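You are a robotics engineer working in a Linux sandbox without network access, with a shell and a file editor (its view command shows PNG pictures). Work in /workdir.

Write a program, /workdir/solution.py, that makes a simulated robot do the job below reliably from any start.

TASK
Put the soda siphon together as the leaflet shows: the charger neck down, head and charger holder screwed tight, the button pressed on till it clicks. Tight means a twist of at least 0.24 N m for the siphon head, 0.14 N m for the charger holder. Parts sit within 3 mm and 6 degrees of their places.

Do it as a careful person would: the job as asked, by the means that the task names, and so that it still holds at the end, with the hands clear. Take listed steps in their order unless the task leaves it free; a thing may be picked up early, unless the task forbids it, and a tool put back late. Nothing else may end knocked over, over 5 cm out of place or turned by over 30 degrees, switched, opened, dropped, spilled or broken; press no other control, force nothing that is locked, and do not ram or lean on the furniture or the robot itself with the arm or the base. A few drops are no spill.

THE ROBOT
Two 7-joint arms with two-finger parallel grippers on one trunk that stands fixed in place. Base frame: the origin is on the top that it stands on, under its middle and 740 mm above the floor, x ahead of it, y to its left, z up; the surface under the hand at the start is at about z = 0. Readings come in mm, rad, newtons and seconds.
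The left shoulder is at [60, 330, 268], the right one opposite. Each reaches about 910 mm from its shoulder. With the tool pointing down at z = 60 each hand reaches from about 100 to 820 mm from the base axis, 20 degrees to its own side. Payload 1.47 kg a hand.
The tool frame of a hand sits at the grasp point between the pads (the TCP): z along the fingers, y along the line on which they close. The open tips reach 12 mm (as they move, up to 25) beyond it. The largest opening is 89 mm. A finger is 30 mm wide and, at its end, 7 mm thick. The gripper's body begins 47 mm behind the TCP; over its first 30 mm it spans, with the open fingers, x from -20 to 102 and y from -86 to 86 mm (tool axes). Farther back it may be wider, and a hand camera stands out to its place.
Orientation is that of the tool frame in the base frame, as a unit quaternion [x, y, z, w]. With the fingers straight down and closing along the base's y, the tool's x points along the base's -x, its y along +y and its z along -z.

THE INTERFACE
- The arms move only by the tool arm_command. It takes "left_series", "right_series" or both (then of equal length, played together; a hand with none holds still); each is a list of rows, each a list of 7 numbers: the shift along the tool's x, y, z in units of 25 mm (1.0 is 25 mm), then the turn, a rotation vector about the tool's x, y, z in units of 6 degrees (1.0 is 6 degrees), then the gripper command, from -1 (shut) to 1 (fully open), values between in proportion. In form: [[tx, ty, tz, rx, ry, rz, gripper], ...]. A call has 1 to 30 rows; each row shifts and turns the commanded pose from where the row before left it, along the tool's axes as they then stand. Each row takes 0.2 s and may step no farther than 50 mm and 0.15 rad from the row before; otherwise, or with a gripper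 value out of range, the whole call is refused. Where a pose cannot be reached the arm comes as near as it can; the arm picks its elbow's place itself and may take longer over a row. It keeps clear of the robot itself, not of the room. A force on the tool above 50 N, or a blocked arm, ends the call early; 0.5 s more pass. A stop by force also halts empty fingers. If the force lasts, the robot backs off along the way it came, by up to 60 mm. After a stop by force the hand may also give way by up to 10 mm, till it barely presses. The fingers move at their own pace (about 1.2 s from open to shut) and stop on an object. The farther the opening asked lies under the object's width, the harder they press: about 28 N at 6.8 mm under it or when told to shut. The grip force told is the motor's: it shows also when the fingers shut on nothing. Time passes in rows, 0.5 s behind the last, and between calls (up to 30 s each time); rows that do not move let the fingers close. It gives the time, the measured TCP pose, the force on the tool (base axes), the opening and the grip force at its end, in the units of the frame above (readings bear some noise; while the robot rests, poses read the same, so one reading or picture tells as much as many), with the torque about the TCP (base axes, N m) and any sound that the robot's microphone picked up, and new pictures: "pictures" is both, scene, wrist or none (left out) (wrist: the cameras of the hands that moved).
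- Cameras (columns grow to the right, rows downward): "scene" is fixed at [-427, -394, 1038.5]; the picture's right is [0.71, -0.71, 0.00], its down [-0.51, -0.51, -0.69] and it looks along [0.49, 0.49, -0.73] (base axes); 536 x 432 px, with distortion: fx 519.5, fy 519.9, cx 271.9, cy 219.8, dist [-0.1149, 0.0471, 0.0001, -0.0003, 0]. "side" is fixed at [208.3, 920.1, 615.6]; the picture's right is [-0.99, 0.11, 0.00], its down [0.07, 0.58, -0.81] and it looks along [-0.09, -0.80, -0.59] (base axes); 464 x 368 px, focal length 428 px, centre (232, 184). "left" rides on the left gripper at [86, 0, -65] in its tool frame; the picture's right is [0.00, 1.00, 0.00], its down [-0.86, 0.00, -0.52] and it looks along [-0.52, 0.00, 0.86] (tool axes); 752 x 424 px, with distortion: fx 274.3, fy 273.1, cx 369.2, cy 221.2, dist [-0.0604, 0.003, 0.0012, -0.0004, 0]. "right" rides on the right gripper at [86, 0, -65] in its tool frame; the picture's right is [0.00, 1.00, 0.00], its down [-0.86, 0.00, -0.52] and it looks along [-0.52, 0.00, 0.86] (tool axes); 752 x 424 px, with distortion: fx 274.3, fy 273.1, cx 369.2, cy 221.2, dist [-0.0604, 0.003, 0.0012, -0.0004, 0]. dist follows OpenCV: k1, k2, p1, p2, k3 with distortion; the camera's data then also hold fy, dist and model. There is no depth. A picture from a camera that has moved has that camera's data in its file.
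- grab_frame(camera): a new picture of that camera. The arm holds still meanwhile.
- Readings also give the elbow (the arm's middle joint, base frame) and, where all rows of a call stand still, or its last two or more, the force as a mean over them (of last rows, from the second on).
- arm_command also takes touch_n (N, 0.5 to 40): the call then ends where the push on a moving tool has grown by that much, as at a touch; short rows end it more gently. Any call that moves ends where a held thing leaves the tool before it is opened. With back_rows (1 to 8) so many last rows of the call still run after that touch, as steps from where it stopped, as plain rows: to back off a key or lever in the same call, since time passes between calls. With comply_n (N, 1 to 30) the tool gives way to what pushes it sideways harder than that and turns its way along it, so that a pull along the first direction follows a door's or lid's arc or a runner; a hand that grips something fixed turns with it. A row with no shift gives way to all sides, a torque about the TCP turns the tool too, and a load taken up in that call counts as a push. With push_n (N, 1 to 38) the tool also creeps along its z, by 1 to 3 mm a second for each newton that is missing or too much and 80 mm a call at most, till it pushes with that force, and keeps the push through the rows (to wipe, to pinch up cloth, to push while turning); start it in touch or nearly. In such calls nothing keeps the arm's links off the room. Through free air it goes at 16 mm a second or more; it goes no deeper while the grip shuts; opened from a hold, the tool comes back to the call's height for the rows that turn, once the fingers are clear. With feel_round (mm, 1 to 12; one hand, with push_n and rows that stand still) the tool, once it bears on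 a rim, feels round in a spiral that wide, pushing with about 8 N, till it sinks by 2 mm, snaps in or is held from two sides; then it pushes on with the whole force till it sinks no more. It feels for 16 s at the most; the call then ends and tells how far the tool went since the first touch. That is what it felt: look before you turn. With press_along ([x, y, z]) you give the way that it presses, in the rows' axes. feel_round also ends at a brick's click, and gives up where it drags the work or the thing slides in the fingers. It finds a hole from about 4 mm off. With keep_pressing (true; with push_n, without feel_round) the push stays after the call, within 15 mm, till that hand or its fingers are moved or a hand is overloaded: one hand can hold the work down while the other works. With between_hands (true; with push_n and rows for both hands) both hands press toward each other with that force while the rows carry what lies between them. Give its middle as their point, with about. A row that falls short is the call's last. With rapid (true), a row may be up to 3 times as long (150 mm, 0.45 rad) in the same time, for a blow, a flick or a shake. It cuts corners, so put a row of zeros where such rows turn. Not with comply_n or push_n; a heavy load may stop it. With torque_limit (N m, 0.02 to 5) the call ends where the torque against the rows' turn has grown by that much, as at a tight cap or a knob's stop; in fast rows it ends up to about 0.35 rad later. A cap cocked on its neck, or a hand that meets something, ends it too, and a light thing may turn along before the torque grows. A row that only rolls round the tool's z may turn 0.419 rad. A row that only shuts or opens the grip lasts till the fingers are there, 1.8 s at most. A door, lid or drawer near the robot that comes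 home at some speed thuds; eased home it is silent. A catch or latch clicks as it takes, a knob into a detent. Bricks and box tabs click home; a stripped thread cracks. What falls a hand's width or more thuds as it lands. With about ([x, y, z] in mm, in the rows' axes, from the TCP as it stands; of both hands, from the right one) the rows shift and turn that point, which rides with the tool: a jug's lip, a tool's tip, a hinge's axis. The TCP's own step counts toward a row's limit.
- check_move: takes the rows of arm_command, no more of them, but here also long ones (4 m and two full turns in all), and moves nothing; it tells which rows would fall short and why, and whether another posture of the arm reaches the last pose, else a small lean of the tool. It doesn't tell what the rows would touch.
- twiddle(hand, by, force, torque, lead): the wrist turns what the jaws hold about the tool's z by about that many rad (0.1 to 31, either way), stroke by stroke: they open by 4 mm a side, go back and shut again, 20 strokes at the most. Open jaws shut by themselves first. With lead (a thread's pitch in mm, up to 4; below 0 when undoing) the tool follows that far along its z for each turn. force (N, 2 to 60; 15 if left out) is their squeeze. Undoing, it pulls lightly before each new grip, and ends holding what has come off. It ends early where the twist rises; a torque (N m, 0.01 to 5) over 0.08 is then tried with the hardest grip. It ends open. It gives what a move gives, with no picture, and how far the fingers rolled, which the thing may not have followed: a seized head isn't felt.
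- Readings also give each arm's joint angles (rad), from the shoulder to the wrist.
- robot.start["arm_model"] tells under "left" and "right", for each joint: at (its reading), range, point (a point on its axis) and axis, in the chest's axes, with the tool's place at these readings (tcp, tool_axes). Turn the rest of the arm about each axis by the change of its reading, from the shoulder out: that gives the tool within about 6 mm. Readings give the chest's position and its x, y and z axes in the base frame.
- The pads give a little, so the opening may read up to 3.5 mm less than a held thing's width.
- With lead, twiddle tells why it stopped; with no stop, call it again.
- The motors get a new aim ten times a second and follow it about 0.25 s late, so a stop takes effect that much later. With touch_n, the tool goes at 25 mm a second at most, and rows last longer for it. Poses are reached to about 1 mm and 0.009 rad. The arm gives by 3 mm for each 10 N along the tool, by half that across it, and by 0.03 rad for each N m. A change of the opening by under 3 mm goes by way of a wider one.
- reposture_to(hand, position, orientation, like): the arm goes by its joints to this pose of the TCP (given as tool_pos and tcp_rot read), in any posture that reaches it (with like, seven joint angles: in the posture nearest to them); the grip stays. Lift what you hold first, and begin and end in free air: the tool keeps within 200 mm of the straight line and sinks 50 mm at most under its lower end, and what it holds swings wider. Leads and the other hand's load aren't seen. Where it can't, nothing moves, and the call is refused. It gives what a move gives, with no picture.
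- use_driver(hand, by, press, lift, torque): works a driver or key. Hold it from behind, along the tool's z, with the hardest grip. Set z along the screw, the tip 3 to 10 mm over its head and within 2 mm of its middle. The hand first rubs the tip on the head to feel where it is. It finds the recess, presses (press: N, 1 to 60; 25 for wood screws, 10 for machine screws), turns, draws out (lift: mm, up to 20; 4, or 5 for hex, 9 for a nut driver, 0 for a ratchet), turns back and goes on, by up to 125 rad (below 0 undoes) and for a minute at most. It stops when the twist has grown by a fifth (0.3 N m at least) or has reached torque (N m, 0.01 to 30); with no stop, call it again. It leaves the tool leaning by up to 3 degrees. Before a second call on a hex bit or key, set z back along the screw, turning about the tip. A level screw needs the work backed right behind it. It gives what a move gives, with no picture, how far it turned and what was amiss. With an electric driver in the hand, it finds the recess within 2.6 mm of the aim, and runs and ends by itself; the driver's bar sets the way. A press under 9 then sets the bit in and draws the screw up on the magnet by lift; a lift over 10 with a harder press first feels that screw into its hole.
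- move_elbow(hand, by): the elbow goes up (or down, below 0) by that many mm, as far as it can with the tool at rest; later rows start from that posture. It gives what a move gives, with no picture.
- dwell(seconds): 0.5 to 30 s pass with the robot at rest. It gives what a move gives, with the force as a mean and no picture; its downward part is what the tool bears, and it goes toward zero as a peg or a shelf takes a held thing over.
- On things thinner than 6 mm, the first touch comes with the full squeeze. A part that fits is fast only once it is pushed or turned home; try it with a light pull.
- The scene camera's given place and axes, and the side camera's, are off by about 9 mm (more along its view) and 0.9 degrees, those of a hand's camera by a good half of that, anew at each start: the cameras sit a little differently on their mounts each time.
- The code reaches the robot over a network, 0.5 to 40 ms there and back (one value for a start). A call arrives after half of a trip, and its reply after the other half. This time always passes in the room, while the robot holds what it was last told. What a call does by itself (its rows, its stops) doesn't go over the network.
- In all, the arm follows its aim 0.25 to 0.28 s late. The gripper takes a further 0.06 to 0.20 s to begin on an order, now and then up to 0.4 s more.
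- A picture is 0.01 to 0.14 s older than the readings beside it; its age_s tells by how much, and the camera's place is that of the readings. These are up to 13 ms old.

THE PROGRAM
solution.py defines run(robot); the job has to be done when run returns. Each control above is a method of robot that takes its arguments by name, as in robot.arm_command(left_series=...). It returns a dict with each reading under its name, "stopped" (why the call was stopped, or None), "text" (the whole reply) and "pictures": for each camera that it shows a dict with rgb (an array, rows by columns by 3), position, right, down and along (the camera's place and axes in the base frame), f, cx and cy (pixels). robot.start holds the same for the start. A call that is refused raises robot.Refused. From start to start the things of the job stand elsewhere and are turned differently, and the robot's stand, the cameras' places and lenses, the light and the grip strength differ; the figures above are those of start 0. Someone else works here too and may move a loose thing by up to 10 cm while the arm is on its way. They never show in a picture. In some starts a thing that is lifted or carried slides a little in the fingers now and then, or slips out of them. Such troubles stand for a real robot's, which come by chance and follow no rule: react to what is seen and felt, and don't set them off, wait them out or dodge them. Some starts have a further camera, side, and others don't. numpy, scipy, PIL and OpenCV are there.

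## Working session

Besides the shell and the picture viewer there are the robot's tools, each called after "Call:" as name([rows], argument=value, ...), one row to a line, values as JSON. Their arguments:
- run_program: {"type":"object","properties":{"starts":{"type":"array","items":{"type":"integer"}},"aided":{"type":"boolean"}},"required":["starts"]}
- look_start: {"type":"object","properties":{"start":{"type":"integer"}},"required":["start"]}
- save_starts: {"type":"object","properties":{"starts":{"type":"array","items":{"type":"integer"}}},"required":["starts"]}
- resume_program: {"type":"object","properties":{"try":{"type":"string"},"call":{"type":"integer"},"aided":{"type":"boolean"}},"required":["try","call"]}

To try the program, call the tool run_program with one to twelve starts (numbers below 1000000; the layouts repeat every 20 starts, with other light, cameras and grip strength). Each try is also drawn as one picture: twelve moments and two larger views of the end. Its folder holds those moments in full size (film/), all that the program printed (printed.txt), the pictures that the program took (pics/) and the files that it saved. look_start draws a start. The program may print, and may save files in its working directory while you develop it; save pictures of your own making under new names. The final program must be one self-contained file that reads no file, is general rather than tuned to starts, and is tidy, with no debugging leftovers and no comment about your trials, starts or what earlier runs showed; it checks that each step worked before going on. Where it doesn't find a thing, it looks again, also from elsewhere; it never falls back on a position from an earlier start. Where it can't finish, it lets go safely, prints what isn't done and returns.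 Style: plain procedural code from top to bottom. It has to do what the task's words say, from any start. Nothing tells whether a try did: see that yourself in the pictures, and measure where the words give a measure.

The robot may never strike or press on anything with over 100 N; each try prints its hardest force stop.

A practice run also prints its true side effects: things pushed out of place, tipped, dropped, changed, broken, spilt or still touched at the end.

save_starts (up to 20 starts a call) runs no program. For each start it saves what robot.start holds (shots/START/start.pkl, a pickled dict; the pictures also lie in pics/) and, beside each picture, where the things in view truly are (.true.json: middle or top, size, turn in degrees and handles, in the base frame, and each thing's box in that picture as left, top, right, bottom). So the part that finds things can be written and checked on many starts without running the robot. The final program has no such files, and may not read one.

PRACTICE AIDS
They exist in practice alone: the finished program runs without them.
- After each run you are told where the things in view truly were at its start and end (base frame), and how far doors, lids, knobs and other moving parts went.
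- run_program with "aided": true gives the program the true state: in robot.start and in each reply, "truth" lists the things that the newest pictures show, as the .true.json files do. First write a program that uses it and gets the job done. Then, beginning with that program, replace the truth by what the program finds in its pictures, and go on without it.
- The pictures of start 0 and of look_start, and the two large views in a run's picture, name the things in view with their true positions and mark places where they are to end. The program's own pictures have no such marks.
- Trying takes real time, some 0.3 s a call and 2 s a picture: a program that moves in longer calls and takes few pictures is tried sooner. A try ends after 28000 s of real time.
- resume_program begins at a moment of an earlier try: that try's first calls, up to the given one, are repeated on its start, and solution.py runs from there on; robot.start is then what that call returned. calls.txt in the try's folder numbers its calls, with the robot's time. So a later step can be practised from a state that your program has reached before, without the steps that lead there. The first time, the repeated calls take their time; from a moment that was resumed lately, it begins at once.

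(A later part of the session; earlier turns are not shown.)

```bash
cd /workdir; cat dev/p1_arm.py
```

```text
"""Assemble the soda siphon: level tube, riser tube, gasket, head, button, charger, charger holder.

Units are mm, rad and newtons, in the base frame unless a name says otherwise.
"""
import math

import cv2
import numpy as np
from scipy import ndimage
from scipy.optimize import least_squares
from scipy.spatial import cKDTree
from scipy.spatial.transform import Rotation

HANDS = ('left', 'right')
UP = np.array([0.0, 0.0, 1.0])

state = {}   # the robot, its newest readings, what each hand holds, the hand cameras' mounts
world = {}   # name of a loose thing -> its pose, as last seen or set down
stack = {}   # name of a part that sits on the bottle -> its pose in the bottle's frame


class Trouble(Exception):
    """A step did not work, but may be tried again."""


class Stuck(Exception):
    """The job cannot go on."""


# ---------------------------------------------------------------- small geometry

def yaw_of(rot):
    return math.atan2(rot[1, 0], rot[0, 0])


def tilt_of(rot):
    return math.acos(np.clip(rot[2, 2], -1, 1))


def unit(v):
    return v / np.linalg.norm(v, axis=-1, keepdims=True)


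def turn_by(vector):
    return Rotation.from_rotvec(vector).as_matrix()


def turn_of(rot):
    return Rotation.from_matrix(rot).as_rotvec()


def heading(angle):
    return np.array([math.cos(angle), math.sin(angle), 0.0])


def tool_down(yaw, lean=0.0):
    """The tool pointing down, its camera looking toward yaw, its fingers leaning toward yaw."""
    return turn_by(UP * yaw) @ turn_by([0.0, -lean, 0.0]) @ np.diag([-1.0, 1.0, -1.0])


def standing(x, y, z=0.0, yaw=0.0):
    """The pose of an upright thing: the middle of its foot, and its axes."""
    return np.array([x, y, z], float), turn_by(UP * yaw)


def compose(outer, inner):
    return outer[0] + outer[1] @ inner[0], outer[1] @ inner[1]


def invert(pose):
    return -pose[1].T @ pose[0], pose[1].T


def shifted(pose, by):
    return pose[0] + np.asarray(by, float), pose[1]


# ---------------------------------------------------------------- kinematics

JOINT_POINTS = np.array([[0, 0, 0], [0, 0, 0], [0, 0, 293], [52.5, 0, 293],
                         [-25, 0, 635.5], [-25, 0, 635.5], [-101, 0, 732.5]])
TCP_AT_ZERO = np.array([-101, 0, 882.3])
TOOL_AT_ZERO = np.diag([-1.0, -1.0, 1.0])
JOINT_LOW = np.array([-3.054, -2.024, -3.054, -0.052, -3.054, -1.658, -3.054])
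JOINT_HIGH = np.array([3.054, 2.059, 3.054, 3.159, 3.054, 3.106, 3.054])
MIRROR = {'left': -1.0, 'right': 1.0}
WIDEST = 88.7


def shoulder(hand):
    return np.array([60.0, -330.0 * MIRROR[hand], 268.0])


def link_frames(hand, joints):
    """Turn and shift of each link from its place at zero angles, for many postures at once."""
    count = len(joints)
    rot, shift = np.tile(np.eye(3), (count, 1, 1)), np.tile(shoulder(hand), (count, 1))
    rots, shifts = [], []
    for i in range(7):
        angle = joints[:, i] * (MIRROR[hand] if i % 2 == 0 else 1.0)
        a, b = (0, 1) if i % 2 == 0 else (2, 0)
        turn = np.tile(np.eye(3), (count, 1, 1))
        turn[:, a, a] = turn[:, b, b] = np.cos(angle)
        turn[:, b, a], turn[:, a, b] = np.sin(angle), -np.sin(angle)
        pivot = shift + rot @ JOINT_POINTS[i]
        rot = rot @ turn
        shift = pivot - rot @ JOINT_POINTS[i]
        rots.append(rot)
        shifts.append(shift)
    return np.stack(rots, 1), np.stack(shifts, 1)


def tool_poses(hand, joints):
    rots, shifts = link_frames(hand, joints)
    return shifts[:, 6] + rots[:, 6] @ TCP_AT_ZERO, rots[:, 6] @ TOOL_AT_ZERO


def solve_joints(hand, places, rots, seeds, rounds=22):
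    """Postures near the seeds that reach the poses, and which of them do."""
    joints = np.array(seeds, float)
    for _ in range(rounds):
        link_rots, shifts = link_frames(hand, joints)
        tcp = shifts[:, 6] + link_rots[:, 6] @ TCP_AT_ZERO
        left_over = rots @ (link_rots[:, 6] @ TOOL_AT_ZERO).transpose(0, 2, 1)
        miss = np.hstack([(places - tcp) / 300, turn_of(left_over)])
        axes = np.stack([link_rots[:, i, :, 1] if i % 2 else link_rots[:, i, :, 2] * MIRROR[hand]
                         for i in range(7)], 1)
        pivots = shifts + np.einsum('nijk,ik->nij', link_rots, JOINT_POINTS)
        slope = np.concatenate([np.cross(axes, tcp[:, None] - pivots) / 300, axes], 2)
        normal = slope.transpose(0, 2, 1) @ slope + 1e-3 * np.eye(6)
        step = (slope @ np.linalg.solve(normal, miss[..., None]))[..., 0]
        step /= np.maximum(1, np.abs(step).max(1, keepdims=True) / 0.4)
        joints = np.clip(joints + step, JOINT_LOW + 0.04, JOINT_HIGH - 0.04)
    return joints, np.linalg.norm(miss, axis=1) < 3e-3


def seed_joints(hand, places, rots, swing):
    """Elbow-up postures that face the poses, the elbow swung aside by an angle."""
    wrists = places - 220 * rots[:, :, 2] - shoulder(hand)
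    joints = np.tile([0.0, -0.3, 0.0, 2.1, 0.0, 1.3, 0.0], (len(places), 1))
    joints[:, 0] = MIRROR[hand] * np.arctan2(wrists[:, 1], wrists[:, 0]) + swing
    joints[:, 2] = -swing
    rest = tool_poses(hand, joints)[1].transpose(0, 2, 1) @ rots
    joints[:, 6] = MIRROR[hand] * np.arctan2(rest[:, 1, 0] - rest[:, 0, 1], rest[:, 0, 0] + rest[:, 1, 1])
    return np.clip(joints, JOINT_LOW + 0.04, JOINT_HIGH - 0.04)


# ---------------------------------------------------------------- the robot's and the things' bulk

# link, x, y, z, radius: the right arm at zero angles; the left one is its mirror image
ARM_BALLS = np.array([
    [0, 0, 0, -60, 50], [0, 0, 0, 0, 54], [0, 0, 40, 0, 52],
    [1, 0, 85, 0, 52], [1, 0, 85, 60, 52], [1, 0, 70, 115, 50], [1, 0, 15, 130, 50],
    [2, 0, 0, 190, 50], [2, 25, 0, 245, 50], [2, 52, 0, 293, 52],
    [3, 52, -50, 293, 50], [3, 52, -95, 293, 48], [3, 10, -100, 350, 45], [3, -25, -90, 405, 48],
    [3, -25, -20, 415, 50], [3, -25, 0, 465, 48],
    [4, -25, 0, 510, 46], [4, -25, -50, 555, 36], [4, -25, -80, 600, 38], [4, -25, -65, 636, 44],
    [5, -25, -5, 636, 48], [5, -65, 0, 630, 48], [5, -101, 0, 615, 46], [5, -98, 0, 670, 46]])

# foot, axis, height, radius: the mast between the arms, and the arms' bases
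FIXED_CYLINDERS = [
    ([0, 0, 0], UP, 64, 50), ([0, 0, 0], UP, 90, 38), ([-88, 0, 86], UP, 36, 33),
    ([0, 0, 105], unit(np.array([-160.0, 0, 595])), 620, 24), ([-160, 0, 700], UP, 200, 26),
    ([-110, 0, 800], UP, 180, 95)]
for side in (330, -330):
    FIXED_CYLINDERS += [([60, side, 0], UP, 215, 49), ([60, side, 0], UP, 14, 66), ([-8, side, 0], UP, 65, 30)]
BRACKET_FOOT, BRACKET_SIZE = np.array([-7.0, 0.0, 88.0]), (162.0, 54.0, 24.0)
FIXED_BALLS = np.array([[*(np.array(foot) + axis * z), radius * 1.08] for foot, axis, height, radius in FIXED_CYLINDERS if height > 60
                        for z in np.linspace(min(0.7 * radius, height / 2), height - 0.4 * radius, 2 + int(2 * height / radius))])

# foot, height, radius of the upright cylinders that enclose each part
BULK = {
    'bottle': [((0, 0, 0), 122, 30), ((0, 0, 122), 18, 19)],
    'level tube': [((0, 0, 0), 41, 16)],
    'riser tube': [((0, 0, 0), 120, 6), ((0, 0, 120), 16, 13)],
    'gasket': [((0, 0, 0), 8, 15.5)],
    'head': [((0, 0, 0), 48, 25.5), ((0, 0, 48), 22, 13.5), ((41, 0, 25), 21, 11), ((41, 0, 46), 9, 5), ((61, 0, 26), 13, 8), ((74, 0, 13), 22, 9)],
    'button': [((0, 0, 0), 15, 9.5)],
    'charger': [((0, 0, 0), 64, 9)],
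    'holder': [((0, 0, 0), 72, 18)],
    'rack': [((0, 0, 0), 75, 10)],
}
TABLE_SIZE = (850.0, 1300.0)
RACK_SIZE = (220.0, 70.0, 40.0)
LEAFLET_SIZE = (420.0, 198.0, 265.0)
LEAFLET_SLOPE = math.radians(60)


def tip_reach(width):
    """How far the finger tips reach beyond the TCP at an opening; they swing on an arc."""
    return math.sqrt(55.0 ** 2 - (35.5 - (WIDEST - width) / 2) ** 2) - 30.0


def hand_balls(width):
    """x, y, z, radius in the tool frame, from the wrist to the finger tips."""
    half, tip = width / 2, tip_reach(width)
    balls = [[0, 0, -175, 43], [0, 0, -140, 43], [0, 46, -165, 14], [0, -46, -165, 14], [-40, 0, -100, 29],
             [96, 0, -80, 25], [62, 0, -108, 12], [0, 0, -70, 24]]
    for s in (-1, 1):
        balls += [[0, s * 18, -108, 35], [0, s * 29, -70, 25], [0, s * (43 + 0.37 * width), -40 - 0.31 * width, 13],
                  [0, s * (32 + 0.42 * width), -31 - 0.25 * width, 14], [0, s * (half + 12), tip - 46, 15]]
        balls += [[x, s * (half + 6.5), tip - back, 6.5] for x in (-8.5, 0, 8.5) for back in (32, 23, 14)]
        balls += [[x, s * (half + 3.5), tip - 3.5, 3.5] for x in (-11.5, -4, 4, 11.5)]
    return np.array(balls, float)


def load_balls(name, grip):
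    """Balls round a held part; grip is its pose in the tool frame."""
    balls = []
    for foot, height, radius in BULK[name]:
        inset = min(height / 2, 0.7 * radius)
        for z in np.linspace(inset, height - inset, 1 + int(height / max(radius, 8))):
            balls.append([*(grip[0] + grip[1] @ (np.array(foot) + UP * z)), radius])
    return np.array(balls)


def robot_balls(hand, joints, in_tool):
    rots, shifts = link_frames(hand, joints)
    links = ARM_BALLS[:, 0].astype(int)
    arm = np.einsum('nkij,kj->nki', rots[:, links], ARM_BALLS[:, 1:4] * [1, MIRROR[hand], 1]) + shifts[:, links]
    on_last_link = in_tool[:, :3] @ TOOL_AT_ZERO.T + TCP_AT_ZERO
    tool = on_last_link @ rots[:, 6].transpose(0, 2, 1) + shifts[:, 6, None]
    return np.concatenate([arm, tool], 1), np.concatenate([ARM_BALLS[:, 4], in_tool[:, 3]])


def cylinder_distance(points, foot, axis, height, radius):
    offset = points - np.asarray(foot, float)
    along = offset @ axis
    out = np.sqrt(np.maximum(np.einsum('...i,...i', offset, offset) - along ** 2, 0)) - radius
    over = np.abs(along - height / 2) - height / 2
    return np.hypot(np.maximum(out, 0), np.maximum(over, 0)) + np.minimum(np.maximum(out, over), 0)


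def box_distance(local, size):
    out = np.abs(local - UP * size[2] / 2) - np.array(size) / 2
    return np.linalg.norm(np.maximum(out, 0), axis=-1) + np.minimum(out.max(-1), 0)


def pieces_of(name, pose):
    """A thing and, for the bottle, the parts that sit on it by now, each with its pose."""
    return [(name, pose)] + [(part, compose(pose, place)) for part, place in stack.items() if name == 'bottle']


def thing_distance(points, name, pose):
    local = (points - pose[0]) @ pose[1]
    if name == 'leaflet':
        before_face = local[..., 2] * math.cos(LEAFLET_SLOPE) - (local[..., 1] + LEAFLET_SIZE[1] / 2) * math.sin(LEAFLET_SLOPE)
        return np.maximum(box_distance(local, LEAFLET_SIZE), before_face) - 4
    distance = np.min([cylinder_distance(points, place + rot @ foot, rot[:, 2], height, radius)
                       for piece, (place, rot) in pieces_of(name, pose) for foot, height, radius in BULK[piece]], 0)
    return np.minimum(distance, box_distance(local, RACK_SIZE) - 2) if name == 'rack' else distance


def room_distance(points, skip=()):
    """Distance of points from the things on the table and from the robot's fixed parts."""
    distance = np.min([cylinder_distance(points, *cylinder) for cylinder in FIXED_CYLINDERS], 0)
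    distance = np.minimum(distance, box_distance(points - BRACKET_FOOT, BRACKET_SIZE))
    for name, pose in world.items():
        if name not in skip:
            distance = np.minimum(distance, thing_distance(points, name, pose))
    return distance


def wall_distance(points):
    """The wall runs along the table's far edge."""
    centre, axes = state['table']
    return TABLE_SIZE[0] / 2 - 10 - (points - centre) @ axes[:, 0]


def base_distance(points):
    """Distance from the zone round each arm's base that the robot does not let a hand enter."""
    along = np.maximum(np.abs(points[..., 0] - 52) - 22, 0)
    return np.sqrt(along ** 2 + (np.abs(points[..., 1]) - 330) ** 2 + (points[..., 2] - 64) ** 2) - 74


def on_table(points, margin):
    centre, axes = state['table']
    return (np.abs((points - centre) @ axes)[..., :2] < np.array(TABLE_SIZE) / 2 - margin).all(-1)


def ball_gaps(centres, radii, other_centres, other_radii):
    squares = (np.einsum('nki,nki->nk', centres, centres)[:, :, None] - 2 * centres @ other_centres.transpose(0, 2, 1)
               + np.einsum('nki,nki->nk', other_centres, other_centres)[:, None])
    return (np.sqrt(np.maximum(squares, 0)) - radii[:, None] - other_radii).min((1, 2))


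def clearance(hand, joints, width, load=None, near=(), table=True, beside=None):
    """The least gap that each posture leaves to the room, the other arm and the arm itself.

    The things named in near may be all but touched. Without table, so may the table, by fingers and load.
    Beside is the other arm's posture, if not its present one."""
    if len(joints) > 200:
        return np.concatenate([clearance(hand, joints[i:i + 200], width, load, near, table, beside)
                               for i in range(0, len(joints), 200)])
    in_tool = hand_balls(width) if load is None else np.vstack([hand_balls(width), load_balls(*load)])
    centres, radii = robot_balls(hand, joints, in_tool)
    wrist, flange = 16, len(ARM_BALLS)
    gap = (room_distance(centres[:, 7:], near) - radii[7:]).min(1)
    fingers = slice(flange, flange + len(hand_balls(width)))
    closes = [(thing_distance(centres[:, 7:], name, world[name]) - radii[7:]).min(1) for name in near]
    for close in closes + [(base_distance(centres[:, fingers]) - radii[fingers]).min(1) - 3]:
        gap = np.minimum(gap, np.where(close > -2, close + 18, close))
    heights = centres[:, 7:, 2] - radii[7:] - state['keep above']
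    gap = np.minimum(gap, heights[:, :None if table else flange + 1].min(1))
    gap = np.minimum(gap, (wall_distance(centres) - radii).min(1))
    gap = np.minimum(gap, np.hypot(*(centres[:, 20, :2] - shoulder(hand)[:2]).T) - 40)
    gap = np.minimum(gap, ball_gaps(centres[:, wrist:], radii[wrist:], centres[:, :7], radii[:7]) - 4)
    gap = np.minimum(gap, ball_gaps(centres[:, flange + 4:], radii[flange + 4:], centres[:, 7:17], radii[7:17]))
    other = other_hand(hand)
    others, other_radii = robot_balls(other, (joints_of(other) if beside is None else beside)[None], hand_balls(WIDEST))
    return np.minimum(gap, ball_gaps(centres, radii, others, other_radii) - 6)


# ---------------------------------------------------------------- readings and plain moves

def other_hand(hand):
    return 'right' if hand == 'left' else 'left'


def joints_of(hand):
    return np.array(state['now'][hand + '_joint angles'], float)


def tool_of(hand):
    now = state['now']
    return np.array(now[hand + '_tool_pos'], float), Rotation.from_quat(now[hand + '_tcp_rot']).as_matrix()


def opening_of(hand):
    return state['now'][hand + '_opening']


def grip_value(width):
    return float(np.clip(2 * width / WIDEST - 1, -1, 1))


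def rows_to(hand, goal, stride, twist=0.12, start=None):
    """Rows that lead the tool straight to a pose, from where it stands or from another start."""
    place, rot = start or tool_of(hand)
    way, turn = goal[0] - place, turn_of(rot.T @ goal[1])
    count = max(1, math.ceil(np.linalg.norm(way) / stride), math.ceil(np.linalg.norm(turn) / twist))
    rows = []
    for _ in range(count):
        step = np.concatenate([rot.T @ way / count / 25, np.degrees(turn) / count / 6])
        rows.append([*map(float, step), grip_value(state['width'][hand])])
        rot = rot @ turn_by(turn / count)
    return rows


def in_reach(hand, path):
    """Whether the robot itself says that it can follow a path from where the tool stands."""
    rows = [row for start, goal in zip([None] + path[1:], path[1:]) for row in rows_to(hand, goal, 25.0, 0.5, start)]
    text = state['robot'].check_move(**{hand + '_series': rows[:30]})['text'] if rows else ''
    if 'fall short' in text: log('  check_move:', text[:200])  #DEV
    return 'fall short' not in text


def roll_rows(hand, angle, step):
    count = max(1, math.ceil(abs(angle) / step))
    return [[0.0] * 5 + [math.degrees(angle / count) / 6, grip_value(state['width'][hand])] for _ in range(count)]


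def still_rows(hand, count):
    return [[0.0] * 6 + [grip_value(state['width'][hand])] for _ in range(count)]


def take_reply(hand, reply):
    """Note a move's readings and sounds, and whether the hand still has its load. Returns why it was stopped."""
    state['now'] = reply
    state['heard'] += ' '.join(line for line in reply['text'].splitlines() if line.startswith('heard'))
    log_call(hand)  #DEV
    if state['load'][hand] and (opening_of(hand) < 4 or 'left the tool' in (reply['stopped'] or '')):
        name, grip = state['load'][hand]
        state['load'][hand], state['last seen'][name] = None, compose(tool_of(hand), grip)[0]
        raise Trouble(f'the {name} left the fingers')
    return reply['stopped']


def play(hand, rows, **options):
    """Run rows; returns why they were stopped, or None."""
    for first in range(0, len(rows), 30):
        try:
            reply = state['robot'].arm_command(**{hand + '_series': rows[first:first + 30]}, **options)
        except state['robot'].Refused as refusal:
            raise Trouble(f'a move of the {hand} hand was refused') from refusal
        if stopped := take_reply(hand, reply):
            return stopped
    return None


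def slide(hand, goal, stride=20.0, within=4.0):
    """Move the tool straight through free air, and once or twice more if it ends too far from the goal."""
    for _ in range(3):
        if play(hand, rows_to(hand, goal, stride) + still_rows(hand, int(within < 1))):
            raise Trouble(f'the {hand} hand was stopped on its way')
        off = np.linalg.norm(tool_of(hand)[0] - goal[0])
        if off < within or off > 12:
            break
    if off > 5:
        raise Trouble(f'the {hand} hand fell short')


def feel_toward(hand, goal, force, stride=4.0):
    """Move the tool straight to a pose, but only till it touches something. Returns whether it did."""
    touched = bool(play(hand, rows_to(hand, goal, stride), touch_n=force))
    if not touched and np.linalg.norm(tool_of(hand)[0] - goal[0]) > 5:
        raise Trouble(f'the {hand} hand fell short')
    return touched


def set_fingers(hand, width):
    if width != state['width'][hand]:
        state['width'][hand] = width
        play(hand, still_rows(hand, 1))


# ---------------------------------------------------------------- planned moves

# joints 2 to 6 of an arm that is drawn up, loosely and tightly
FOLDS = [(-0.45, 0.0, 1.95, 0.0, 1.65), (-0.9, 0.0, 2.2, 0.0, 1.8)]
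JOINT_SWEEP = np.array([1, 1, 1, 1, 0.7, 0.7, 0.35])   # how much room a turn of each joint sweeps


def raised(hand, joints, fold):
    """A posture high over the table that faces the same way."""
    wrist = robot_balls(hand, joints[None], np.zeros((0, 4)))[0][0, 20] - shoulder(hand)
    return np.array([MIRROR[hand] * math.atan2(wrist[1], wrist[0]), *fold, joints[6]])


def passing_postures(hand, start, goal, count, scatter):
    """Postures, by chance, that a route may pass: near its ends, and high up between them."""
    dice = state['dice']
    overs = np.array([[raised(hand, end, fold) for end in (start, goal)] for fold in FOLDS])
    ends = overs[0] + dice.uniform(-0.2, 1.2, (count, 1, 1)) * (overs[1] - overs[0])
    share = dice.uniform(-1, 2, (count, 1))
    postures = (ends[:, 0] + np.clip(share, 0, 1) * (ends[:, 1] - ends[:, 0])
                + np.maximum(-share, 0) * (start - ends[:, 0]) + np.maximum(share - 1, 0) * (goal - ends[:, 1]))
    postures += scatter * dice.normal(size=(count, 7)) * dice.uniform(0, 1, (count, 1)) * [0.4, 0.3, 0.4, 0.3, 0.3, 0.3, 0.9]
    return np.clip(postures, JOINT_LOW + 0.1, JOINT_HIGH - 0.1)


def nearby_postures(hand, tree, count):
    """Postures, by chance, with the tool a little higher than and aside from where routes of a tree end."""
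    dice = state['dice']
    tips = np.array([tree[k][-1] for k in dice.integers(len(tree), size=count)])
    places, rots = tool_poses(hand, tips)
    return solve_joints(hand, places + dice.normal(70 * UP, 70, (count, 3)), rots, tips + dice.normal(0, 0.1, (count, 7)), 4)[0]


def advance(starts, targets, clear):
    """Which share of the way from each start to its target is clear."""
    starts, ways = np.broadcast_arrays(starts, targets - starts)
    counts = 1 + (np.abs(ways * JOINT_SWEEP).max(1) / 0.04).astype(int)
    done, alive = np.zeros(len(ways), int), np.arange(len(ways))
    while len(alive):
        shares = np.minimum((done[alive, None] + np.arange(1, 7)) / counts[alive, None], 1)
        postures = starts[alive, None] + shares[..., None] * ways[alive, None]
        passed = np.cumprod(clear(postures.reshape(-1, 7)).reshape(shares.shape), 1)
        done[alive] += passed.sum(1)
        alive = alive[passed.all(1) & (done[alive] < counts[alive])]
    return np.minimum(done / counts, 1)


def grow(tree, targets, clear):
    """Add to a tree of routes one toward each target. Returns the new routes, and which of them reach their targets."""
    tips = np.array([route[-1] for route in tree])
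    nearest = np.linalg.norm((targets[:, None] - tips) * JOINT_SWEEP, axis=2).argmin(1)
    shares = advance(tips[nearest], targets, clear)
    stops = tips[nearest] + np.where(shares < 1, 0.8 * shares, 1)[:, None] * (targets - tips[nearest])
    routes = [tree[k] + [stop] for k, stop in zip(nearest, stops)]
    tree += [route for route, share in zip(routes, shares) if share > 0]
    return routes, shares == 1


def route_length(route):
    return np.linalg.norm(np.diff(route, axis=0) * JOINT_SWEEP, axis=1).sum()


def shortened(route, clear):
    """A route with its corners cut where that is clear."""
    stops = np.vstack([np.linspace(a, b, 3, endpoint=False) for a, b in zip(route, route[1:])] + [route[-1]])
    kept = [0]
    while kept[-1] < len(stops) - 1:
        reached = np.flatnonzero(advance(stops[kept[-1]], stops[kept[-1] + 1:], clear) == 1)
        kept.append(kept[-1] + 1 + max(reached, default=0))
    return list(stops[kept])


def find_route(hand, goal, width, load):
    """Postures to pass on the way to a goal posture, or None. Routes are grown from both ends till two meet."""
    ends = np.array([joints_of(hand), goal])
    end_places, end_gaps = tool_poses(hand, ends)[0], clearance(hand, ends, width, load)

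    def clear(postures):
        """A route keeps 22 mm clear, but near its ends it need be no clearer than they are."""
        far = np.linalg.norm(tool_poses(hand, postures)[0][:, None] - end_places, axis=2)
        return clearance(hand, postures, width, load) >= np.minimum((end_gaps - 1.5 + 0.12 * far).min(1), 22)

    if end_gaps[1] < 1:
        return None
    if advance(ends[0], ends[1:], clear)[0] == 1:
        return [goal]
    trees = [[ends[0]]], [[ends[1]]]
    for attempt in range(80):
        side = attempt % 2
        targets = [passing_postures(hand, *ends, 16, min(0.7 + 0.1 * attempt, 2.0)), nearby_postures(hand, trees[side], 10)]
        outward = grow(trees[side], np.vstack(targets + state['trail'][hand][-6:] * (attempt < 6)), clear)[0]
        inward, met = grow(trees[1 - side], np.array([route[-1] for route in outward]), clear)
        if met.any():
            route = min((outward[k] + inward[k][-2::-1] for k in np.flatnonzero(met)), key=route_length)
            return shortened(shortened(route if side else route[::-1], clear)[::-1], clear)[1:]
    return None


def travel(hand, goal):
    """Go by the joints to a posture; returns whether the arm got there."""
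    route = find_route(hand, goal, opening_of(hand), state['load'][hand])
    if route is None:
        log('no route', hand, goal)  #DEV
        return False
    last = joints_of(hand)
    for corner in route:
        state['trail'][hand].append(last)
        legs = 1 + int(max(np.abs(corner - last)[:6].max() / 1.0, abs(corner[6] - last[6]) / 2.6))
        for joints in np.linspace(last, corner, legs + 1)[1:]:
            places, rots = tool_poses(hand, joints[None])
            try:
                reply = state['robot'].reposture_to(
                    hand=hand, position=places[0].tolist(),
                    orientation=Rotation.from_matrix(rots[0]).as_quat().tolist(), like=joints.tolist())
            except state['robot'].Refused:
                log('refused', hand, places[0], joints)  #DEV
                return False
            if take_reply(hand, reply):
                return False
            log_posture(hand, joints)  #DEV
        last = corner
    return True


def park_postures(hand):
    """Drawn-up postures that keep off the wall, those turned farthest to the arm's own side first."""
    roll = float(np.clip(joints_of(hand)[6], -2.0, 2.0))
    postures = np.array([[bearing, *fold, roll] for bearing in np.arange(-1.1, 1.0, 0.25) for fold in FOLDS])
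    centres, radii = robot_balls(hand, postures * [1, 1, 1, 1, 1, 1, 0], np.array([[0, 0, -80, 125.0]]))
    return postures[(wall_distance(centres) - radii).min(1) > 25]


def park(hand, postures=None):
    for goal in park_postures(hand)[:6] if postures is None else postures:
        if np.abs(joints_of(hand) - goal)[:6].max() < 0.05 or travel(hand, goal):
            return True
    return False


def rate_paths(hand, paths, width, load, near, beside):
    """Rate paths, each a list of tool poses joined by straight moves. The load counts at a path's start only.

    Returns (rating, index, postures), best first, for those that are in reach and clear."""
    swings = (0.0, -0.9, 0.9)
    places = np.array([[pose[0] for pose in path] for path in paths] * len(swings))
    rots = np.array([[pose[1] for pose in path] for path in paths] * len(swings))
    postures = np.zeros((*places.shape[:2], 7))
    postures[:, -1] = seed_joints(hand, places[:, -1], rots[:, -1], np.repeat(swings, len(paths)))
    gap = np.full(len(places), 30.0)
    alive = np.flatnonzero(np.linalg.norm(places[:, -1] - shoulder(hand), axis=1) < 950)
    for k in reversed(range(places.shape[1])):
        if not len(alive):
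            return []
        last = k == places.shape[1] - 1
        seeds = postures[alive, k if last else k + 1]
        postures[alive, k], reached = solve_joints(hand, places[alive, k], rots[alive, k], seeds, 22 if last else 6)
        alive = alive[reached]
        if len(alive):
            gaps = clearance(hand, postures[alive, k], width, None if k else load, near if k else (), False, beside)
            gap[alive] = np.minimum(gap[alive], gaps)
            alive = alive[gap[alive] > 2]
    margin = np.minimum(postures - JOINT_LOW, JOINT_HIGH - postures).min((1, 2))
    stretched, cramped = np.maximum(0.7 - postures[:, :, 3].min(1), 0), postures[:, :, 3].max(1) > 2.94
    rating = (np.minimum(gap, 22) + 40 * np.minimum(margin, 0.35) - 30 * stretched - 6 * cramped
              - 2.5 * np.abs(postures[:, -1, 2]) - 2.5 * np.abs(postures[:, -1, 4]))
    return [(rating[i], i % len(paths), postures[i]) for i in alive[np.argsort(-rating[alive])]]


def waiting_posture(hand, choice):
    """Where an arm may wait: from 0, far to its own side, to 1, far to the other."""
    postures = park_postures(hand)
    return postures[round(choice * (len(postures) - 1))]


def best_way(hand, paths, width, near, beside, load=None):
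    """The best path for a hand while the other arm has the posture beside, leaving out those tried in vain; or None."""
    for rating, i, postures in rate_paths(hand, paths, width, load, near, beside) if paths else ():
        if not any(hand == other and np.abs((postures[0] - tried) * [1, 1, 1, 1, 1, 1, 0.15]).max() < 0.25
                   for other, tried in state['tried']):
            return {'rating': rating, 'hand': hand, 'path': paths[i], 'postures': postures, 'width': width, 'beside': beside}
    return None


def best_of(ways):
    return max(filter(None, ways), key=lambda way: way['rating'], default=None)


def set_out(plan, *arguments):
    """Plan a way and bring its hand to the start of it; plan anew where the arms cannot get there."""
    for _ in range(8):
        way = plan(*arguments)
        if way is None:
            state['tried'].clear()
            break
        hand, other = way['hand'], other_hand(way['hand'])
        log(plan.__name__, *[a for a in arguments[:1] if isinstance(a, str)], hand, 'rating %.0f' % way['rating'], way['postures'][0], 'tool z', way['path'][-1][1][:, 2])  #DEV
        state['tried'].append((hand, way['postures'][0]))
        if state['load'][hand] is None:
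            set_fingers(hand, way['width'])
        if way['beside'] is None or park(other, [way['beside']]) or (park(hand) and park(other, [way['beside']])):
            if travel(hand, way['postures'][0]) and in_reach(hand, way['path']):
                return way
    raise Trouble('the arms found no way there')
```

```bash
cd /workdir; cat dev/p5_fit.py dev/p6_find.py; cat dev/off.py | head -70
```

```text
# ---------------------------------------------------------------- fitting a thing's outline to pictures

# from logarithms of red, green and blue to lightness, redness and yellowness
TINTS = np.array([[0.2, 0.2, 0.2], [1.0, -1.0, 0.0], [0.4, 0.4, -0.8]], np.float32)
DARK = 25.0
PAINT_TINTS = np.log(np.array(list(PAINTS.values())) + DARK) @ TINTS.T


def tints_of(view, blur):
    return cv2.transform(np.log(cv2.GaussianBlur(view['rgb'].astype(np.float32), (0, 0), blur) + DARK), TINTS)


def slopes_of(view, blur):
    """How the tints change along a picture's rows and columns, strong and weak edges made more alike; packed in bytes."""
    if blur not in view:
        rgb = cv2.GaussianBlur(view['rgb'].astype(np.float32), (0, 0), blur)
        level = cv2.GaussianBlur(rgb, (0, 0), 2.0 + blur) + DARK
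        slopes = [cv2.transform(cv2.Scharr(rgb, -1, *way) / 32 / level, TINTS) for way in ((1, 0), (0, 1))]
        energy = cv2.GaussianBlur((slopes[0] ** 2 + slopes[1] ** 2).sum(-1), (0, 0), 1.5 + 1.5 * blur)
        scale = 80 / np.sqrt(2.5 * energy + (0.02 / (1 + blur)) ** 2)[..., None]
        view[blur] = [np.clip(128.5 + scale * slope, 0, 255).astype(np.uint8) for slope in slopes]
    return view[blur]


def middle_of(name, pose):
    return pose[0] + pose[1][:, 2] * HEIGHT[name] / 2


def outline(view, name, pose):
    """The edges that a thing at a pose would show in a view, among the other things; None if hardly any."""
    origin, middle = camera_of(view)[0], middle_of(name, pose)
    pixel = np.linalg.norm(middle - origin) / view['lens'][0, 0]
    own = solids_of(name, pose)
    spacing = max(2.5 * pixel, HEIGHT[name] / 50, 0.02 * max(solid.get('half', [0])[0] for solid in own))
    spots, directions = map(np.vstack, zip(*[edges_of(solid, origin, spacing) for solid in own]))
    inside = project(view, spots)[1]
    if inside.sum() < 12:
        return None
    spots, directions = spots[inside], directions[inside]
    solids = own + (hand_solids(view, name) if view['name'] in HANDS else [])
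    for other, other_pose in world.items():
        off_sight = np.linalg.norm(np.cross(middle_of(other, other_pose) - origin, unit(middle - origin)))
        if other != name and off_sight < SPAN[name] + SPAN[other]:
            solids += solids_of(other, other_pose)
    far = np.linalg.norm(spots - origin, axis=1)
    rays = (spots - origin) / far[:, None]
    across = np.cross(rays, directions)
    weights = np.linalg.norm(across, axis=1)
    across = unit(across + 1e-9)
    both = unit(np.vstack([rays + side * across / view['lens'][0, 0] for side in (-1, 1)]))
    fars, paints, normals = [values.reshape(2, len(spots), *values.shape[1:]) for values in cast(solids, origin, both)]
    shown = (fars.max(0) > far - 1 - 2 * pixel) & (np.abs(fars.min(0) - far) * weights < 8 + 4 * pixel)
    shown &= (paints[0] != paints[1]) | (np.linalg.norm(normals[0] - normals[1], axis=1) > 0.8)
    shown &= robot_depth(view, rays, fingers=False) > far
    if shown.sum() < 8:
        return None
    spots, directions, across, paints = spots[shown], directions[shown], across[shown], paints[:, shown]
    pixels = project(view, spots)[0]
    normal = unit(project(view, spots + 0.1 * directions)[0] - pixels + 1e-9) @ [[0, 1], [-1, 0]]
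    normal *= np.sign(((project(view, spots + across)[0] - pixels) * normal).sum(1, keepdims=True))
    change = PAINT_TINTS[paints[1]] - PAINT_TINTS[paints[0]]
    mirror = (paints == PAINT_NAMES.index('chrome')).any(0) & (paints != PAINT_NAMES.index('black')).all(0)
    sure = np.minimum(np.linalg.norm(change, axis=1) / 0.3, 1) * np.where(mirror, 0.2, 0.75)
    weights = weights[shown] * (0.3 + sure) * np.minimum(spacing / (2.5 * pixel), 1.5)
    return {'view': view, 'spots': spots, 'pixels': pixels, 'normal': normal.astype(np.float32), 'weights': weights,
            'spacing': spacing / pixel,
            'change': (unit(change + 1e-9) * sure[:, None]).astype(np.float32), 'unsure': (1 - sure).astype(np.float32)}


def edge_match(edges, pixels, blur):
    """How well the picture shows each edge at these pixels: up to about 1."""
    by_column, by_row = [(sample(slope, pixels) - np.float32(128)) / 80 for slope in slopes_of(edges['view'], blur)]
    u, v = edges['normal'][:, :1], edges['normal'][:, 1:]
    across, along = u * by_column + v * by_row, u * by_row - v * by_column
    clean = np.sqrt(np.einsum('...i,...i', across, across)) - np.sqrt(np.einsum('...i,...i', along, along))
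    return np.einsum('...i,...i', across, edges['change']) + edges['unsure'] * clean


def moved(name, pose, step):
    """A pose after a shift and a turn about the thing's middle."""
    middle, turn = middle_of(name, pose), turn_by(step[3:])
    return middle + step[:3] + turn @ (pose[0] - middle), turn @ pose[1]


def fit_pose(name, views, guess, doubts, blurs=(2.0, 0.7, 0.7)):
    """Fit a thing's outline to the views. Each row of doubts is a shift and turn by which the guess may be off.

    Returns the pose, and how well the edges match there (0 to about 0.8)."""
    doubts = np.array(doubts, float)
    best, spread = np.zeros(len(doubts)), np.eye(len(doubts))
    for stage, blur in enumerate(blurs):
        pose, start = moved(name, guess, best @ doubts), best
        outlines = [edges for edges in (outline(view, name, pose) for view in views) if edges]
        if not outlines:
            return guess, 0.0
        for edges in outlines:
            shifts = doubts[:, None, :3] + np.cross(doubts[:, None, 3:], edges['spots'] - middle_of(name, pose))
            edges['drift'] = (project(edges['view'], edges['spots'] + 0.05 * shifts)[0] - edges['pixels']) / 0.05
        drift = np.hstack([edges['drift'].reshape(len(doubts), -1) for edges in outlines])
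        if stage:
            spread = np.linalg.inv(np.eye(len(doubts)) + drift @ drift.T / drift.shape[1] / blurs[stage - 1] ** 2)
        for round_ in range(len(doubts) + 1):
            count = 100 * len(doubts) if stage == round_ == 0 else 25 * len(doubts)
            tries = np.vstack([best, state['dice'].multivariate_normal(best, spread, count)])
            scores = sum(edge_match(edges, edges['pixels'] + np.tensordot(tries - start, edges['drift'], 1), blur) @ edges['weights']
                         for edges in outlines)
            order = np.argsort(0.5 * (tries ** 2).sum(1) - scores / 5)
            elite = tries[order[:3 * len(doubts)]]
            best, match = elite[0], scores[order[0]]
            spread = 0.1 * spread + 1.2 * (elite - best).T @ (elite - best) / len(elite)
    return moved(name, guess, best @ doubts), match / (5 + sum(edges['weights'].sum() for edges in outlines))


def level_doubts(shift, turn=0.0):
    """The doubts of a thing that stands on a level."""
    return [[shift, 0, 0, 0, 0, 0], [0, shift, 0, 0, 0, 0]] + ([[0, 0, 0, 0, 0, turn]] if turn else [])


# ---------------------------------------------------------------- finding the things on the table

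# lightness, redness and yellowness that a paint shows against the table
SEEN_TINTS = {'teal': (-0.45, -0.58, -0.22), 'white': (0.09, -0.03, -0.11), 'grey': (-0.03, -0.04, -0.12),
              'red': (-0.3, 0.68, 0.33), 'black': (-0.66, -0.03, -0.1), 'yellow': (-0.13, 0.11, 0.58),
              'gold': (-0.38, 0.2, 0.55), 'wood': (-0.14, 0.18, 0.22), 'hole': (-0.42, -0.02, -0.08)}

# height, radius and paint of the rings by which a standing thing shows
MARKS = {'rack': [(40, 0, 'wood')], 'bottle': [(40, 0, 'teal'), (100, 20, 'teal')], 'head': [(12, 0, 'black'), (40, 19, 'black')],
         'gasket': [(7, 11, 'red')], 'charger': [(25, 0, 'gold'), (50, 0, 'gold')], 'button': [(12, 4, 'yellow')],
         'holder': [(25, 0, 'black'), (70, 8, 'grey')], 'level tube': [(40, 12, 'white'), (40, 0, 'hole')]}
CELL = 4.0
SHOWS = 0.36   # an outline that matches better than this is the thing's


def table_cells(step, margin):
    """A grid of spots on the table."""
    centre, axes = state['table']
    x, y = [np.arange(margin - size / 2, size / 2 - margin, step) for size in TABLE_SIZE]
    return np.stack([*np.meshgrid(x, y, indexing='ij'), np.zeros((len(x), len(y)))], -1) @ axes.T + centre


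def prepare(view):
    """Give a view its tints against the table's, and the depths at which the robot or the leaflet hides things."""
    if 'tints' not in view:
        view['depth'] = depth_map(view, solids_of('leaflet', world['leaflet']) if 'leaflet' in world else ())
        tints = tints_of(view, 0.8)
        weights, pixels = sight_in(view, table_cells(12, 15))
        view['tints'] = tints - np.median(sample(tints, pixels[weights > 0]) if weights.any() else tints[0], 0)
    return view


def sight_in(view, points):
    """How well a prepared view shows each point, from 0 to 1, and at which pixel."""
    pixels, inside = project(view, points)
    far = np.linalg.norm(points - camera_of(view)[0], axis=-1)
    return (inside & (far < sample(view['depth'], pixels)) & (far < 900)) * np.minimum((450 / far) ** 2, 1), pixels


def paint_maps(views, cells, marks):
    """For each height and paint: how much the views agree that this paint is at this height over each cell."""
    sums = {mark: 0.0 for mark in marks}
    seen = {height: 0.2 for height, _ in marks}
    for view in map(prepare, views):
        for height in seen:
            weights, pixels = sight_in(view, cells + UP * height)
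            seen[height] = seen[height] + weights
            tints = sample(view['tints'], pixels)
            for paint in [paint for at, paint in marks if at == height]:
                wanted = np.array(SEEN_TINTS[paint], np.float32)
                off = (tints - wanted) / (np.array([0.17, 0.04, 0.02], np.float32) + np.abs(wanted) * [0.1, 0.3, 0.3])
                sums[height, paint] = sums[height, paint] + weights * np.exp(-0.5 * np.einsum('...i,...i', off, off))
    return {mark: (total / seen[mark[0]]).astype(np.float32) for mark, total in sums.items()}


def likely_spots(maps, cells, marks, free, count):
    """The free cells where the marks show best."""
    likeness = 1.0
    for height, radius, paint in marks:
        ring = np.exp(-(np.hypot(*np.mgrid[-7:8, -7:8]) - radius / CELL) ** 2).astype(np.float32)
        likeness = likeness * (cv2.filter2D(maps[height, paint], -1, ring / ring.sum()).clip(0) + 0.02) ** (1 / len(marks))
    likeness = (likeness - cv2.GaussianBlur(likeness, (0, 0), 40 / CELL)) * free
    peaks = (likeness == ndimage.maximum_filter(likeness, 9)) & (likeness > 0.04)
    return cells[peaks][np.argsort(-likeness[peaks])[:count]]


def nearest_views(views, point, count):
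    seeing = [view for view in views if sight_in(prepare(view), point[None])[0][0] > 0]
    return sorted(seeing, key=lambda view: np.linalg.norm(camera_of(view)[0] - point))[:count]


def crowding(edges):
    """How many edges of an outline fall on the same line in the picture as each one."""
    pixels, normal, spacing = edges['pixels'].astype(np.float32), edges['normal'], np.float32(edges['spacing'])
    across, along = [way @ pixels.T - (way * pixels).sum(1, keepdims=True) for way in (normal, normal[:, ::-1] * np.float32([1, -1]))]
    close = np.exp(-(across / 1.8) ** 2 - (along / spacing) ** 2) * (normal @ normal.T) ** 2
    return np.maximum(close @ edges['weights'] / (math.sqrt(math.pi) * min(spacing / 2.5, 1.5)), 1)


def evidence_for(name, views, pose, blur=1.0):
    """How much the views speak for a thing at a pose: each edge that shows adds to it, each one that is missing takes from it."""
    outlines = [edges for edges in (outline(view, name, pose) for view in views) if edges]
    return sum((edge_match(edges, edges['pixels'], blur) - 0.2) @ (edges['weights'] / crowding(edges)) for edges in outlines)


def has_spout(name):
    return name == 'head' or (name == 'bottle' and 'head' in stack)


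def fit_standing(name, views, foot, doubt):
    """Fit an upright thing near a spot; for the head, find which way the spout points too."""
    views = nearest_views(views, foot + UP * HEIGHT[name] * 0.6, 5)
    pose, match = fit_pose(name, views, standing(*foot), level_doubts(doubt))
    if has_spout(name) and match > 0.2:
        pose = max((standing(*pose[0], yaw) for yaw in np.arange(48) * math.pi / 24), key=lambda p: evidence_for(name, views[:3], p, 1.4))
        pose, match = fit_pose(name, views, pose, level_doubts(1.5, 0.15))
    return pose, match


def find_leaflet(views, spots):
    """The leaflet is the sloping sheet on which most of the spots lie that were matched between pictures."""
    spots = spots[on_table(spots, -20) & (spots[:, 2] > 12) & (spots[:, 2] < LEAFLET_SIZE[2])]
    best, most = None, 25
    for yaw in np.radians(np.arange(0, 360, 1.0)):
        local = spots @ turn_by(UP * yaw)
        feet = local[:, 1] - local[:, 2] / math.tan(LEAFLET_SLOPE)
        counts, bins = np.histogram(feet, np.arange(-1500, 1500, 4))
        near = np.abs(feet - bins[np.convolve(counts, [1, 1], 'same').argmax()]) < 6
        if near.sum() > most:
            middle = np.percentile(local[near, 0], [2, 98]).mean(), np.median(feet[near]) + LEAFLET_SIZE[1] / 2, 0
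            best, most = standing(*turn_by(UP * yaw) @ middle, yaw), near.sum()
    if best is None:
        return None
    doubts = [[*(15 * best[1][:, 0]), 0, 0, 0], [*(2 * best[1][:, 1]), 0, 0, 0], [0, 0, 0, 0, 0, 0.01]]
    pose, match = fit_pose('leaflet', views, best, doubts)
    log('leaflet', most, pose[0] - best[0], match)  #DEV
    return pose if match > 0.25 else best


def find_rack(views, cells, wood):
    """The rack is the largest patch of wood colour."""
    patches, count = ndimage.label(cv2.GaussianBlur(wood, (0, 0), 2.0) > max(0.4 * wood.max(), 0.1))
    if not count:
        return None
    spots = cells[patches == 1 + np.bincount(patches.ravel())[1:].argmax()]
    lengthwise = np.linalg.svd(spots - spots.mean(0), full_matrices=False)[2][0]
    guess = standing(*spots.mean(0), math.atan2(lengthwise[1], lengthwise[0]))
    doubts = [[*(12 * lengthwise), 0, 0, 0], [*(5 * np.cross(UP, lengthwise)), 0, 0, 0], [0, 0, 0, 0, 0, 0.05]]
    pose, match = fit_pose('rack', nearest_views(views, guess[0] + UP * 40, 5), guess, doubts)
    log('rack', len(spots), pose[0] - guess[0], match)  #DEV
    return pose if match > 0.25 else None


def find_standing(names, views):
    """Look for things that stand on the table or in the rack, and note those that show."""
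    cells = table_cells(CELL, 5)
    maps = paint_maps(views, cells, {(height, paint) for name in names for height, _, paint in MARKS.get(name, ())})
    if 'rack' in names and (pose := find_rack(views, cells, maps[40, 'wood'])):
        world['rack'] = pose
    for name in [name for name in (*list(MARKS)[1:], 'riser tube') if name in names]:
        if name in MARKS:
            feet = likely_spots(maps, cells, MARKS[name], room_distance(cells + UP * 20) > 2, 30)
        else:
            feet = [world['rack'][0] + UP * 6] if 'rack' in world else []
        best = SHOWS
        for foot in feet:
            pose, match = fit_standing(name, views, foot, 4.0)
            state.setdefault('cands', []).append((name, 0, match, pose, foot))  #DEV
            if match > best:
                best, found = match, pose
            if best > 0.5:
                break
        if best > SHOWS:
            world[name] = found
            log_found(name, best)  #DEV


# ---------------------------------------------------------------- finding a part that has fallen or been moved

# the paint that a part shows when it lies, its height then, its length, and how far its middle is from the part's foot
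STREAK = {'bottle': ('teal', 35, 100, 62), 'level tube': ('white', 18, 24, 22), 'riser tube': ('grey', 9, 120, 66),
          'gasket': ('red', 16, 0, 4), 'head': ('black', 28, 30, 24), 'button': ('yellow', 10, 0, 7.5),
          'charger': ('gold', 10, 45, 35), 'holder': ('black', 22, 12, 48)}

# the tilts, and the turns about their own axes, in which the parts come to rest when they fall
ON_ITS_SIDE, UPSIDE_DOWN = (math.pi / 2, 0.0), (math.pi, 0.0)
RESTS = {'bottle': [ON_ITS_SIDE], 'level tube': [(1.42, 0.0), UPSIDE_DOWN], 'riser tube': [(1.5, 0.0)], 'gasket': [ON_ITS_SIDE],
         'head': [(math.pi / 2, 1.29), (math.pi / 2, -1.29)], 'button': [ON_ITS_SIDE, UPSIDE_DOWN],
         'charger': [ON_ITS_SIDE], 'holder': [ON_ITS_SIDE, UPSIDE_DOWN]}


def resting(name, spot, tilt, spin, yaw):
    """The pose of a part that rests on the table over a spot, its top tilted toward yaw."""
    rot = turn_by(UP * yaw) @ turn_by([0.0, tilt, 0.0]) @ turn_by(UP * spin)
    pose = spot - STREAK[name][3] * rot[:, 2], rot
    return shifted(pose, -UP * skin_of(name, pose)[:, 2].min())


def doubts_of(name, pose, shift):
    """The doubts of a part that rests on the table."""
    turns = abs(pose[1][2, 2]) < 0.98 or has_spout(name)
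    return level_doubts(shift, min(2 * shift / min(HEIGHT[name], 70), 0.3) * turns)


def likely_streaks(name, views, cells, free, count):
    """The spots and directions in which a streak of a part's paint shows best."""
    paint, height, length, _ = STREAK[name]
    shows = paint_maps(views, cells, [(height, paint)])[height, paint] * free
    grid, yaws = np.mgrid[-17:18, -17:18].transpose(1, 2, 0) * CELL, np.arange(36) * math.pi / 36
    likeness = []
    for yaw in yaws:
        along, across = np.abs(grid @ turn_by(UP * yaw)[:2, :2]).transpose(2, 0, 1)
        core, halo = [np.exp(-(np.maximum(along - length / 2, 0) ** 2 + across ** 2) / wide ** 2) for wide in (4.0, 25.0)]
        likeness.append(cv2.filter2D(shows, -1, core / core.sum() - halo / halo.sum()))
    best = np.max(likeness, 0)
    peaks = (best == ndimage.maximum_filter(best, 11)) & (best > 0.03)
    order = np.argsort(-best[peaks])[:count]
    return list(zip(cells[peaks][order], yaws[np.argmax(likeness, 0)][peaks][order] + yaw_of(state['table'][1])))


def fit_fallen(name, views, spot, yaw):
    """Fit a part near a spot in each way in which it may have come to rest. Returns the best poses with their matches."""
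    views = nearest_views(views, spot + UP * STREAK[name][1], 4)
    fits = []
    for rest in RESTS[name]:
        count = 1 if rest == UPSIDE_DOWN else 2 if STREAK[name][2] > 40 else 12
        seeds = [resting(name, spot, *rest, yaw + 2 * math.pi * k / count) for k in range(count)]
        rough = [fit_pose(name, views[:3], seed, doubts_of(name, seed, 6.0), (2.0,))[0] for seed in seeds]
        rough.sort(key=lambda pose: -evidence_for(name, views, pose, 1.4))
        fits += [fit_pose(name, views, pose, doubts_of(name, pose, 2.5)) for pose in rough[:3]]
    return fits


def fit_leaning(name, views, spot):
    """Fit a part near a spot that leans on something, at whatever angle."""
    views, dice = nearest_views(views, spot + UP * STREAK[name][1], 4), state['dice']
    doubts = np.diag([6.0] * 3 + [min(20 / HEIGHT[name], 0.3)] * 3)
    poses = [resting(name, spot, math.acos(dice.uniform(-1, 1)), *dice.uniform(0, 2 * math.pi, 2)) for _ in range(300)]
    for count, scale, blurs in ((25, 1.0, (3.0,)), (8, 0.7, (2.0, 1.4)), (3, 0.4, (1.4, 0.7, 0.7))):
        poses.sort(key=lambda pose: -evidence_for(name, views[:3], pose, blurs[0]))
        fits = [fit_pose(name, views, pose, scale * doubts, blurs) for pose in poses[:count]]
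        poses = [pose for pose, _ in fits]
    return [fit for fit in fits if skin_of(name, fit[0])[:, 2].min() > -3]


def find_part(name, views, near, reach, least=SHOWS):
    """Look for a part within reach of a spot, standing or fallen, and note it if it shows."""
    cells = table_cells(CELL, 5)
    free = (room_distance(cells + UP * 20) > 2) & (np.linalg.norm((cells - near)[..., :2], axis=-1) < reach)
    if name in MARKS:
        maps = paint_maps(views, cells, {(height, paint) for height, _, paint in MARKS[name]})
        feet = likely_spots(maps, cells, MARKS[name], free, 15)
    else:
        world['rack'] = find_rack(views, cells, paint_maps(views, cells, [(40, 'wood')])[40, 'wood']) or world['rack']
        feet = [world['rack'][0] + UP * 6]
    fits = [fit_standing(name, views, foot, 4.0) for foot in feet]
    streaks = [] if name == 'bottle' and stack else likely_streaks(name, views, cells, free, 4)
    for spot, yaw in streaks:
        fits += fit_fallen(name, views, spot, yaw)
    for spot, _ in streaks[:2] if len(views) > 1 else ():
        if all(match < SHOWS + 0.04 for _, match in fits):
            fits += fit_leaning(name, views, spot)
    state['fits'] = fits  #DEV
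    poses = [pose for pose, match in fits if match > least and room_distance(middle_of(name, pose)[None], ('rack',))[0] > 2]
    if poses:
        world[name] = max(poses, key=lambda pose: evidence_for(name, nearest_views(views, middle_of(name, pose), 4), pose))
        log_found(name, max(m for p, m in fits if p is world[name]))  #DEV
import sys,glob,os,pickle,json
sys.path.insert(0,'/workdir/dev')
import viz
from viz import tile,big
_src=''.join(open(f).read() for f in sorted(glob.glob('/workdir/dev/p[0-9]*.py')))+open('/workdir/dev/devlog.py').read()
open('/tmp/all_src.py','w').write(_src)
exec(compile(_src,'/tmp/all_src.py','exec'))
def fresh(st):
    class R: start=st
    state.clear();world.clear(); stack.clear();begin0(R)
def old_view(f):
    d=pickle.load(open(f,'rb'));state['now']=d;v=make_view(d['cam'],d['pic']);v['file']=os.path.basename(f);return v
def bgr(v): return np.ascontiguousarray(v['rgb'][:,:,::-1])
exec(open('/workdir/dev/mock.py').read())
def load_views(run):
    V=[pickle.load(open(f,'rb')) for f in sorted(glob.glob(f'/workdir/runs/{run}/view*.pkl'))]
    for v in V: v.setdefault('held',None)
    return V
def set_joints(v):
    state['now']=dict(state['now'])
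    for h in HANDS: state['now'][h+'_joint angles']=list(v['joints'][h]); state['now'][h+'_opening']=v['openings'][h]
def layout(s):
    st=viz.start(s); state.clear(); world.clear(); stack.clear(); begin0(Mock(st)); state['save']=False
    vs=[make_view(n,p) for n,p in st['pictures'].items()]
    state['table']=pickle.load(open('/workdir/dev/tabs.pkl','rb'))[s%20]
    W=true_world(list(viz.things(s%20+20).values())); W.update(true_world(list(viz.things(s%20).values())))
    W.setdefault('rack',(W['riser tube'][0]*[1,1,0],W['riser tube'][1]))
    W.setdefault('leaflet',standing(480,40,0,math.radians(-150)))
    world.update(W)
def load_run(run, quiet=True):
    s=int(run.split('start')[1]); V=load_views(run)
    st=viz.start(s) if s<40 else viz.start(s%20)
    state.clear(); world.clear(); stack.clear(); begin0(Mock(st)); state['save']=False
    for v in V:
        if v['name'] in HANDS: state.setdefault(v['name']+' view',v)
    c=f'/tmp/cal_{run}.pkl'
    if os.path.exists(c): state['mount'],state['points'],state['table']=pickle.load(open(c,'rb'))
    else:
        S=[v for v in V if v['tag'] in ('start','survey')]; find_table(S[:4])
        state['points']=calibrate([v for v in S if v['name'] in HANDS]); pickle.dump((state['mount'],state['points'],state['table']),open(c,'wb'))
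    T={}
    for v in V[::-1]: T.update(v['truth'])
    if 'riser tube' in T: T.setdefault('rack',(T['riser tube'][0]*[1,1,0],T['riser tube'][1]))
    return V,T
def draw_fit(v,name,pose,k=4,size=110):
    e=outline(v,name,pose); c=project(v,middle_of(name,pose))[0]
    x0,y0=int(c[0])-size//2,int(c[1])-size//2
    im=cv2.warpAffine(bgr(v),np.array([[k,0,(-x0+.5)*k-.5],[0,k,(-y0+.5)*k-.5]]),(size*k,size*k),flags=cv2.INTER_CUBIC)
    if e:
        m=edge_match(e,e['pixels'],0.7)
        for p,q in zip(e['pixels'],m): cv2.circle(im,(int(((p[0]-x0+.5)*k-.5)*16),int(((p[1]-y0+.5)*k-.5)*16)),16,(0,255,0) if q>.4 else (255,255,0) if q>.1 else (255,0,255),-1,cv2.LINE_AA,4)
    return im
def at_view(run,n):
    v=pickle.load(open(f'/workdir/runs/{run}/view{n:03d}.pkl','rb'))
    s=int(run.split('start')[1]); layout(s%20)
    world.clear(); world.update(v['world']); stack.update(v['stack']); state['mount']=v['mounts']; state['load']=v['load']; set_joints(v)
    return v
def crop(v,c,size,k):
    x0,y0=int(c[0])-size[0]//2,int(c[1])-size[1]//2
    return cv2.warpAffine(bgr(v),np.array([[k,0,(-x0+.5)*k-.5],[0,k,(-y0+.5)*k-.5]]),(size[0]*k,size[1]*k),flags=cv2.INTER_CUBIC)
```

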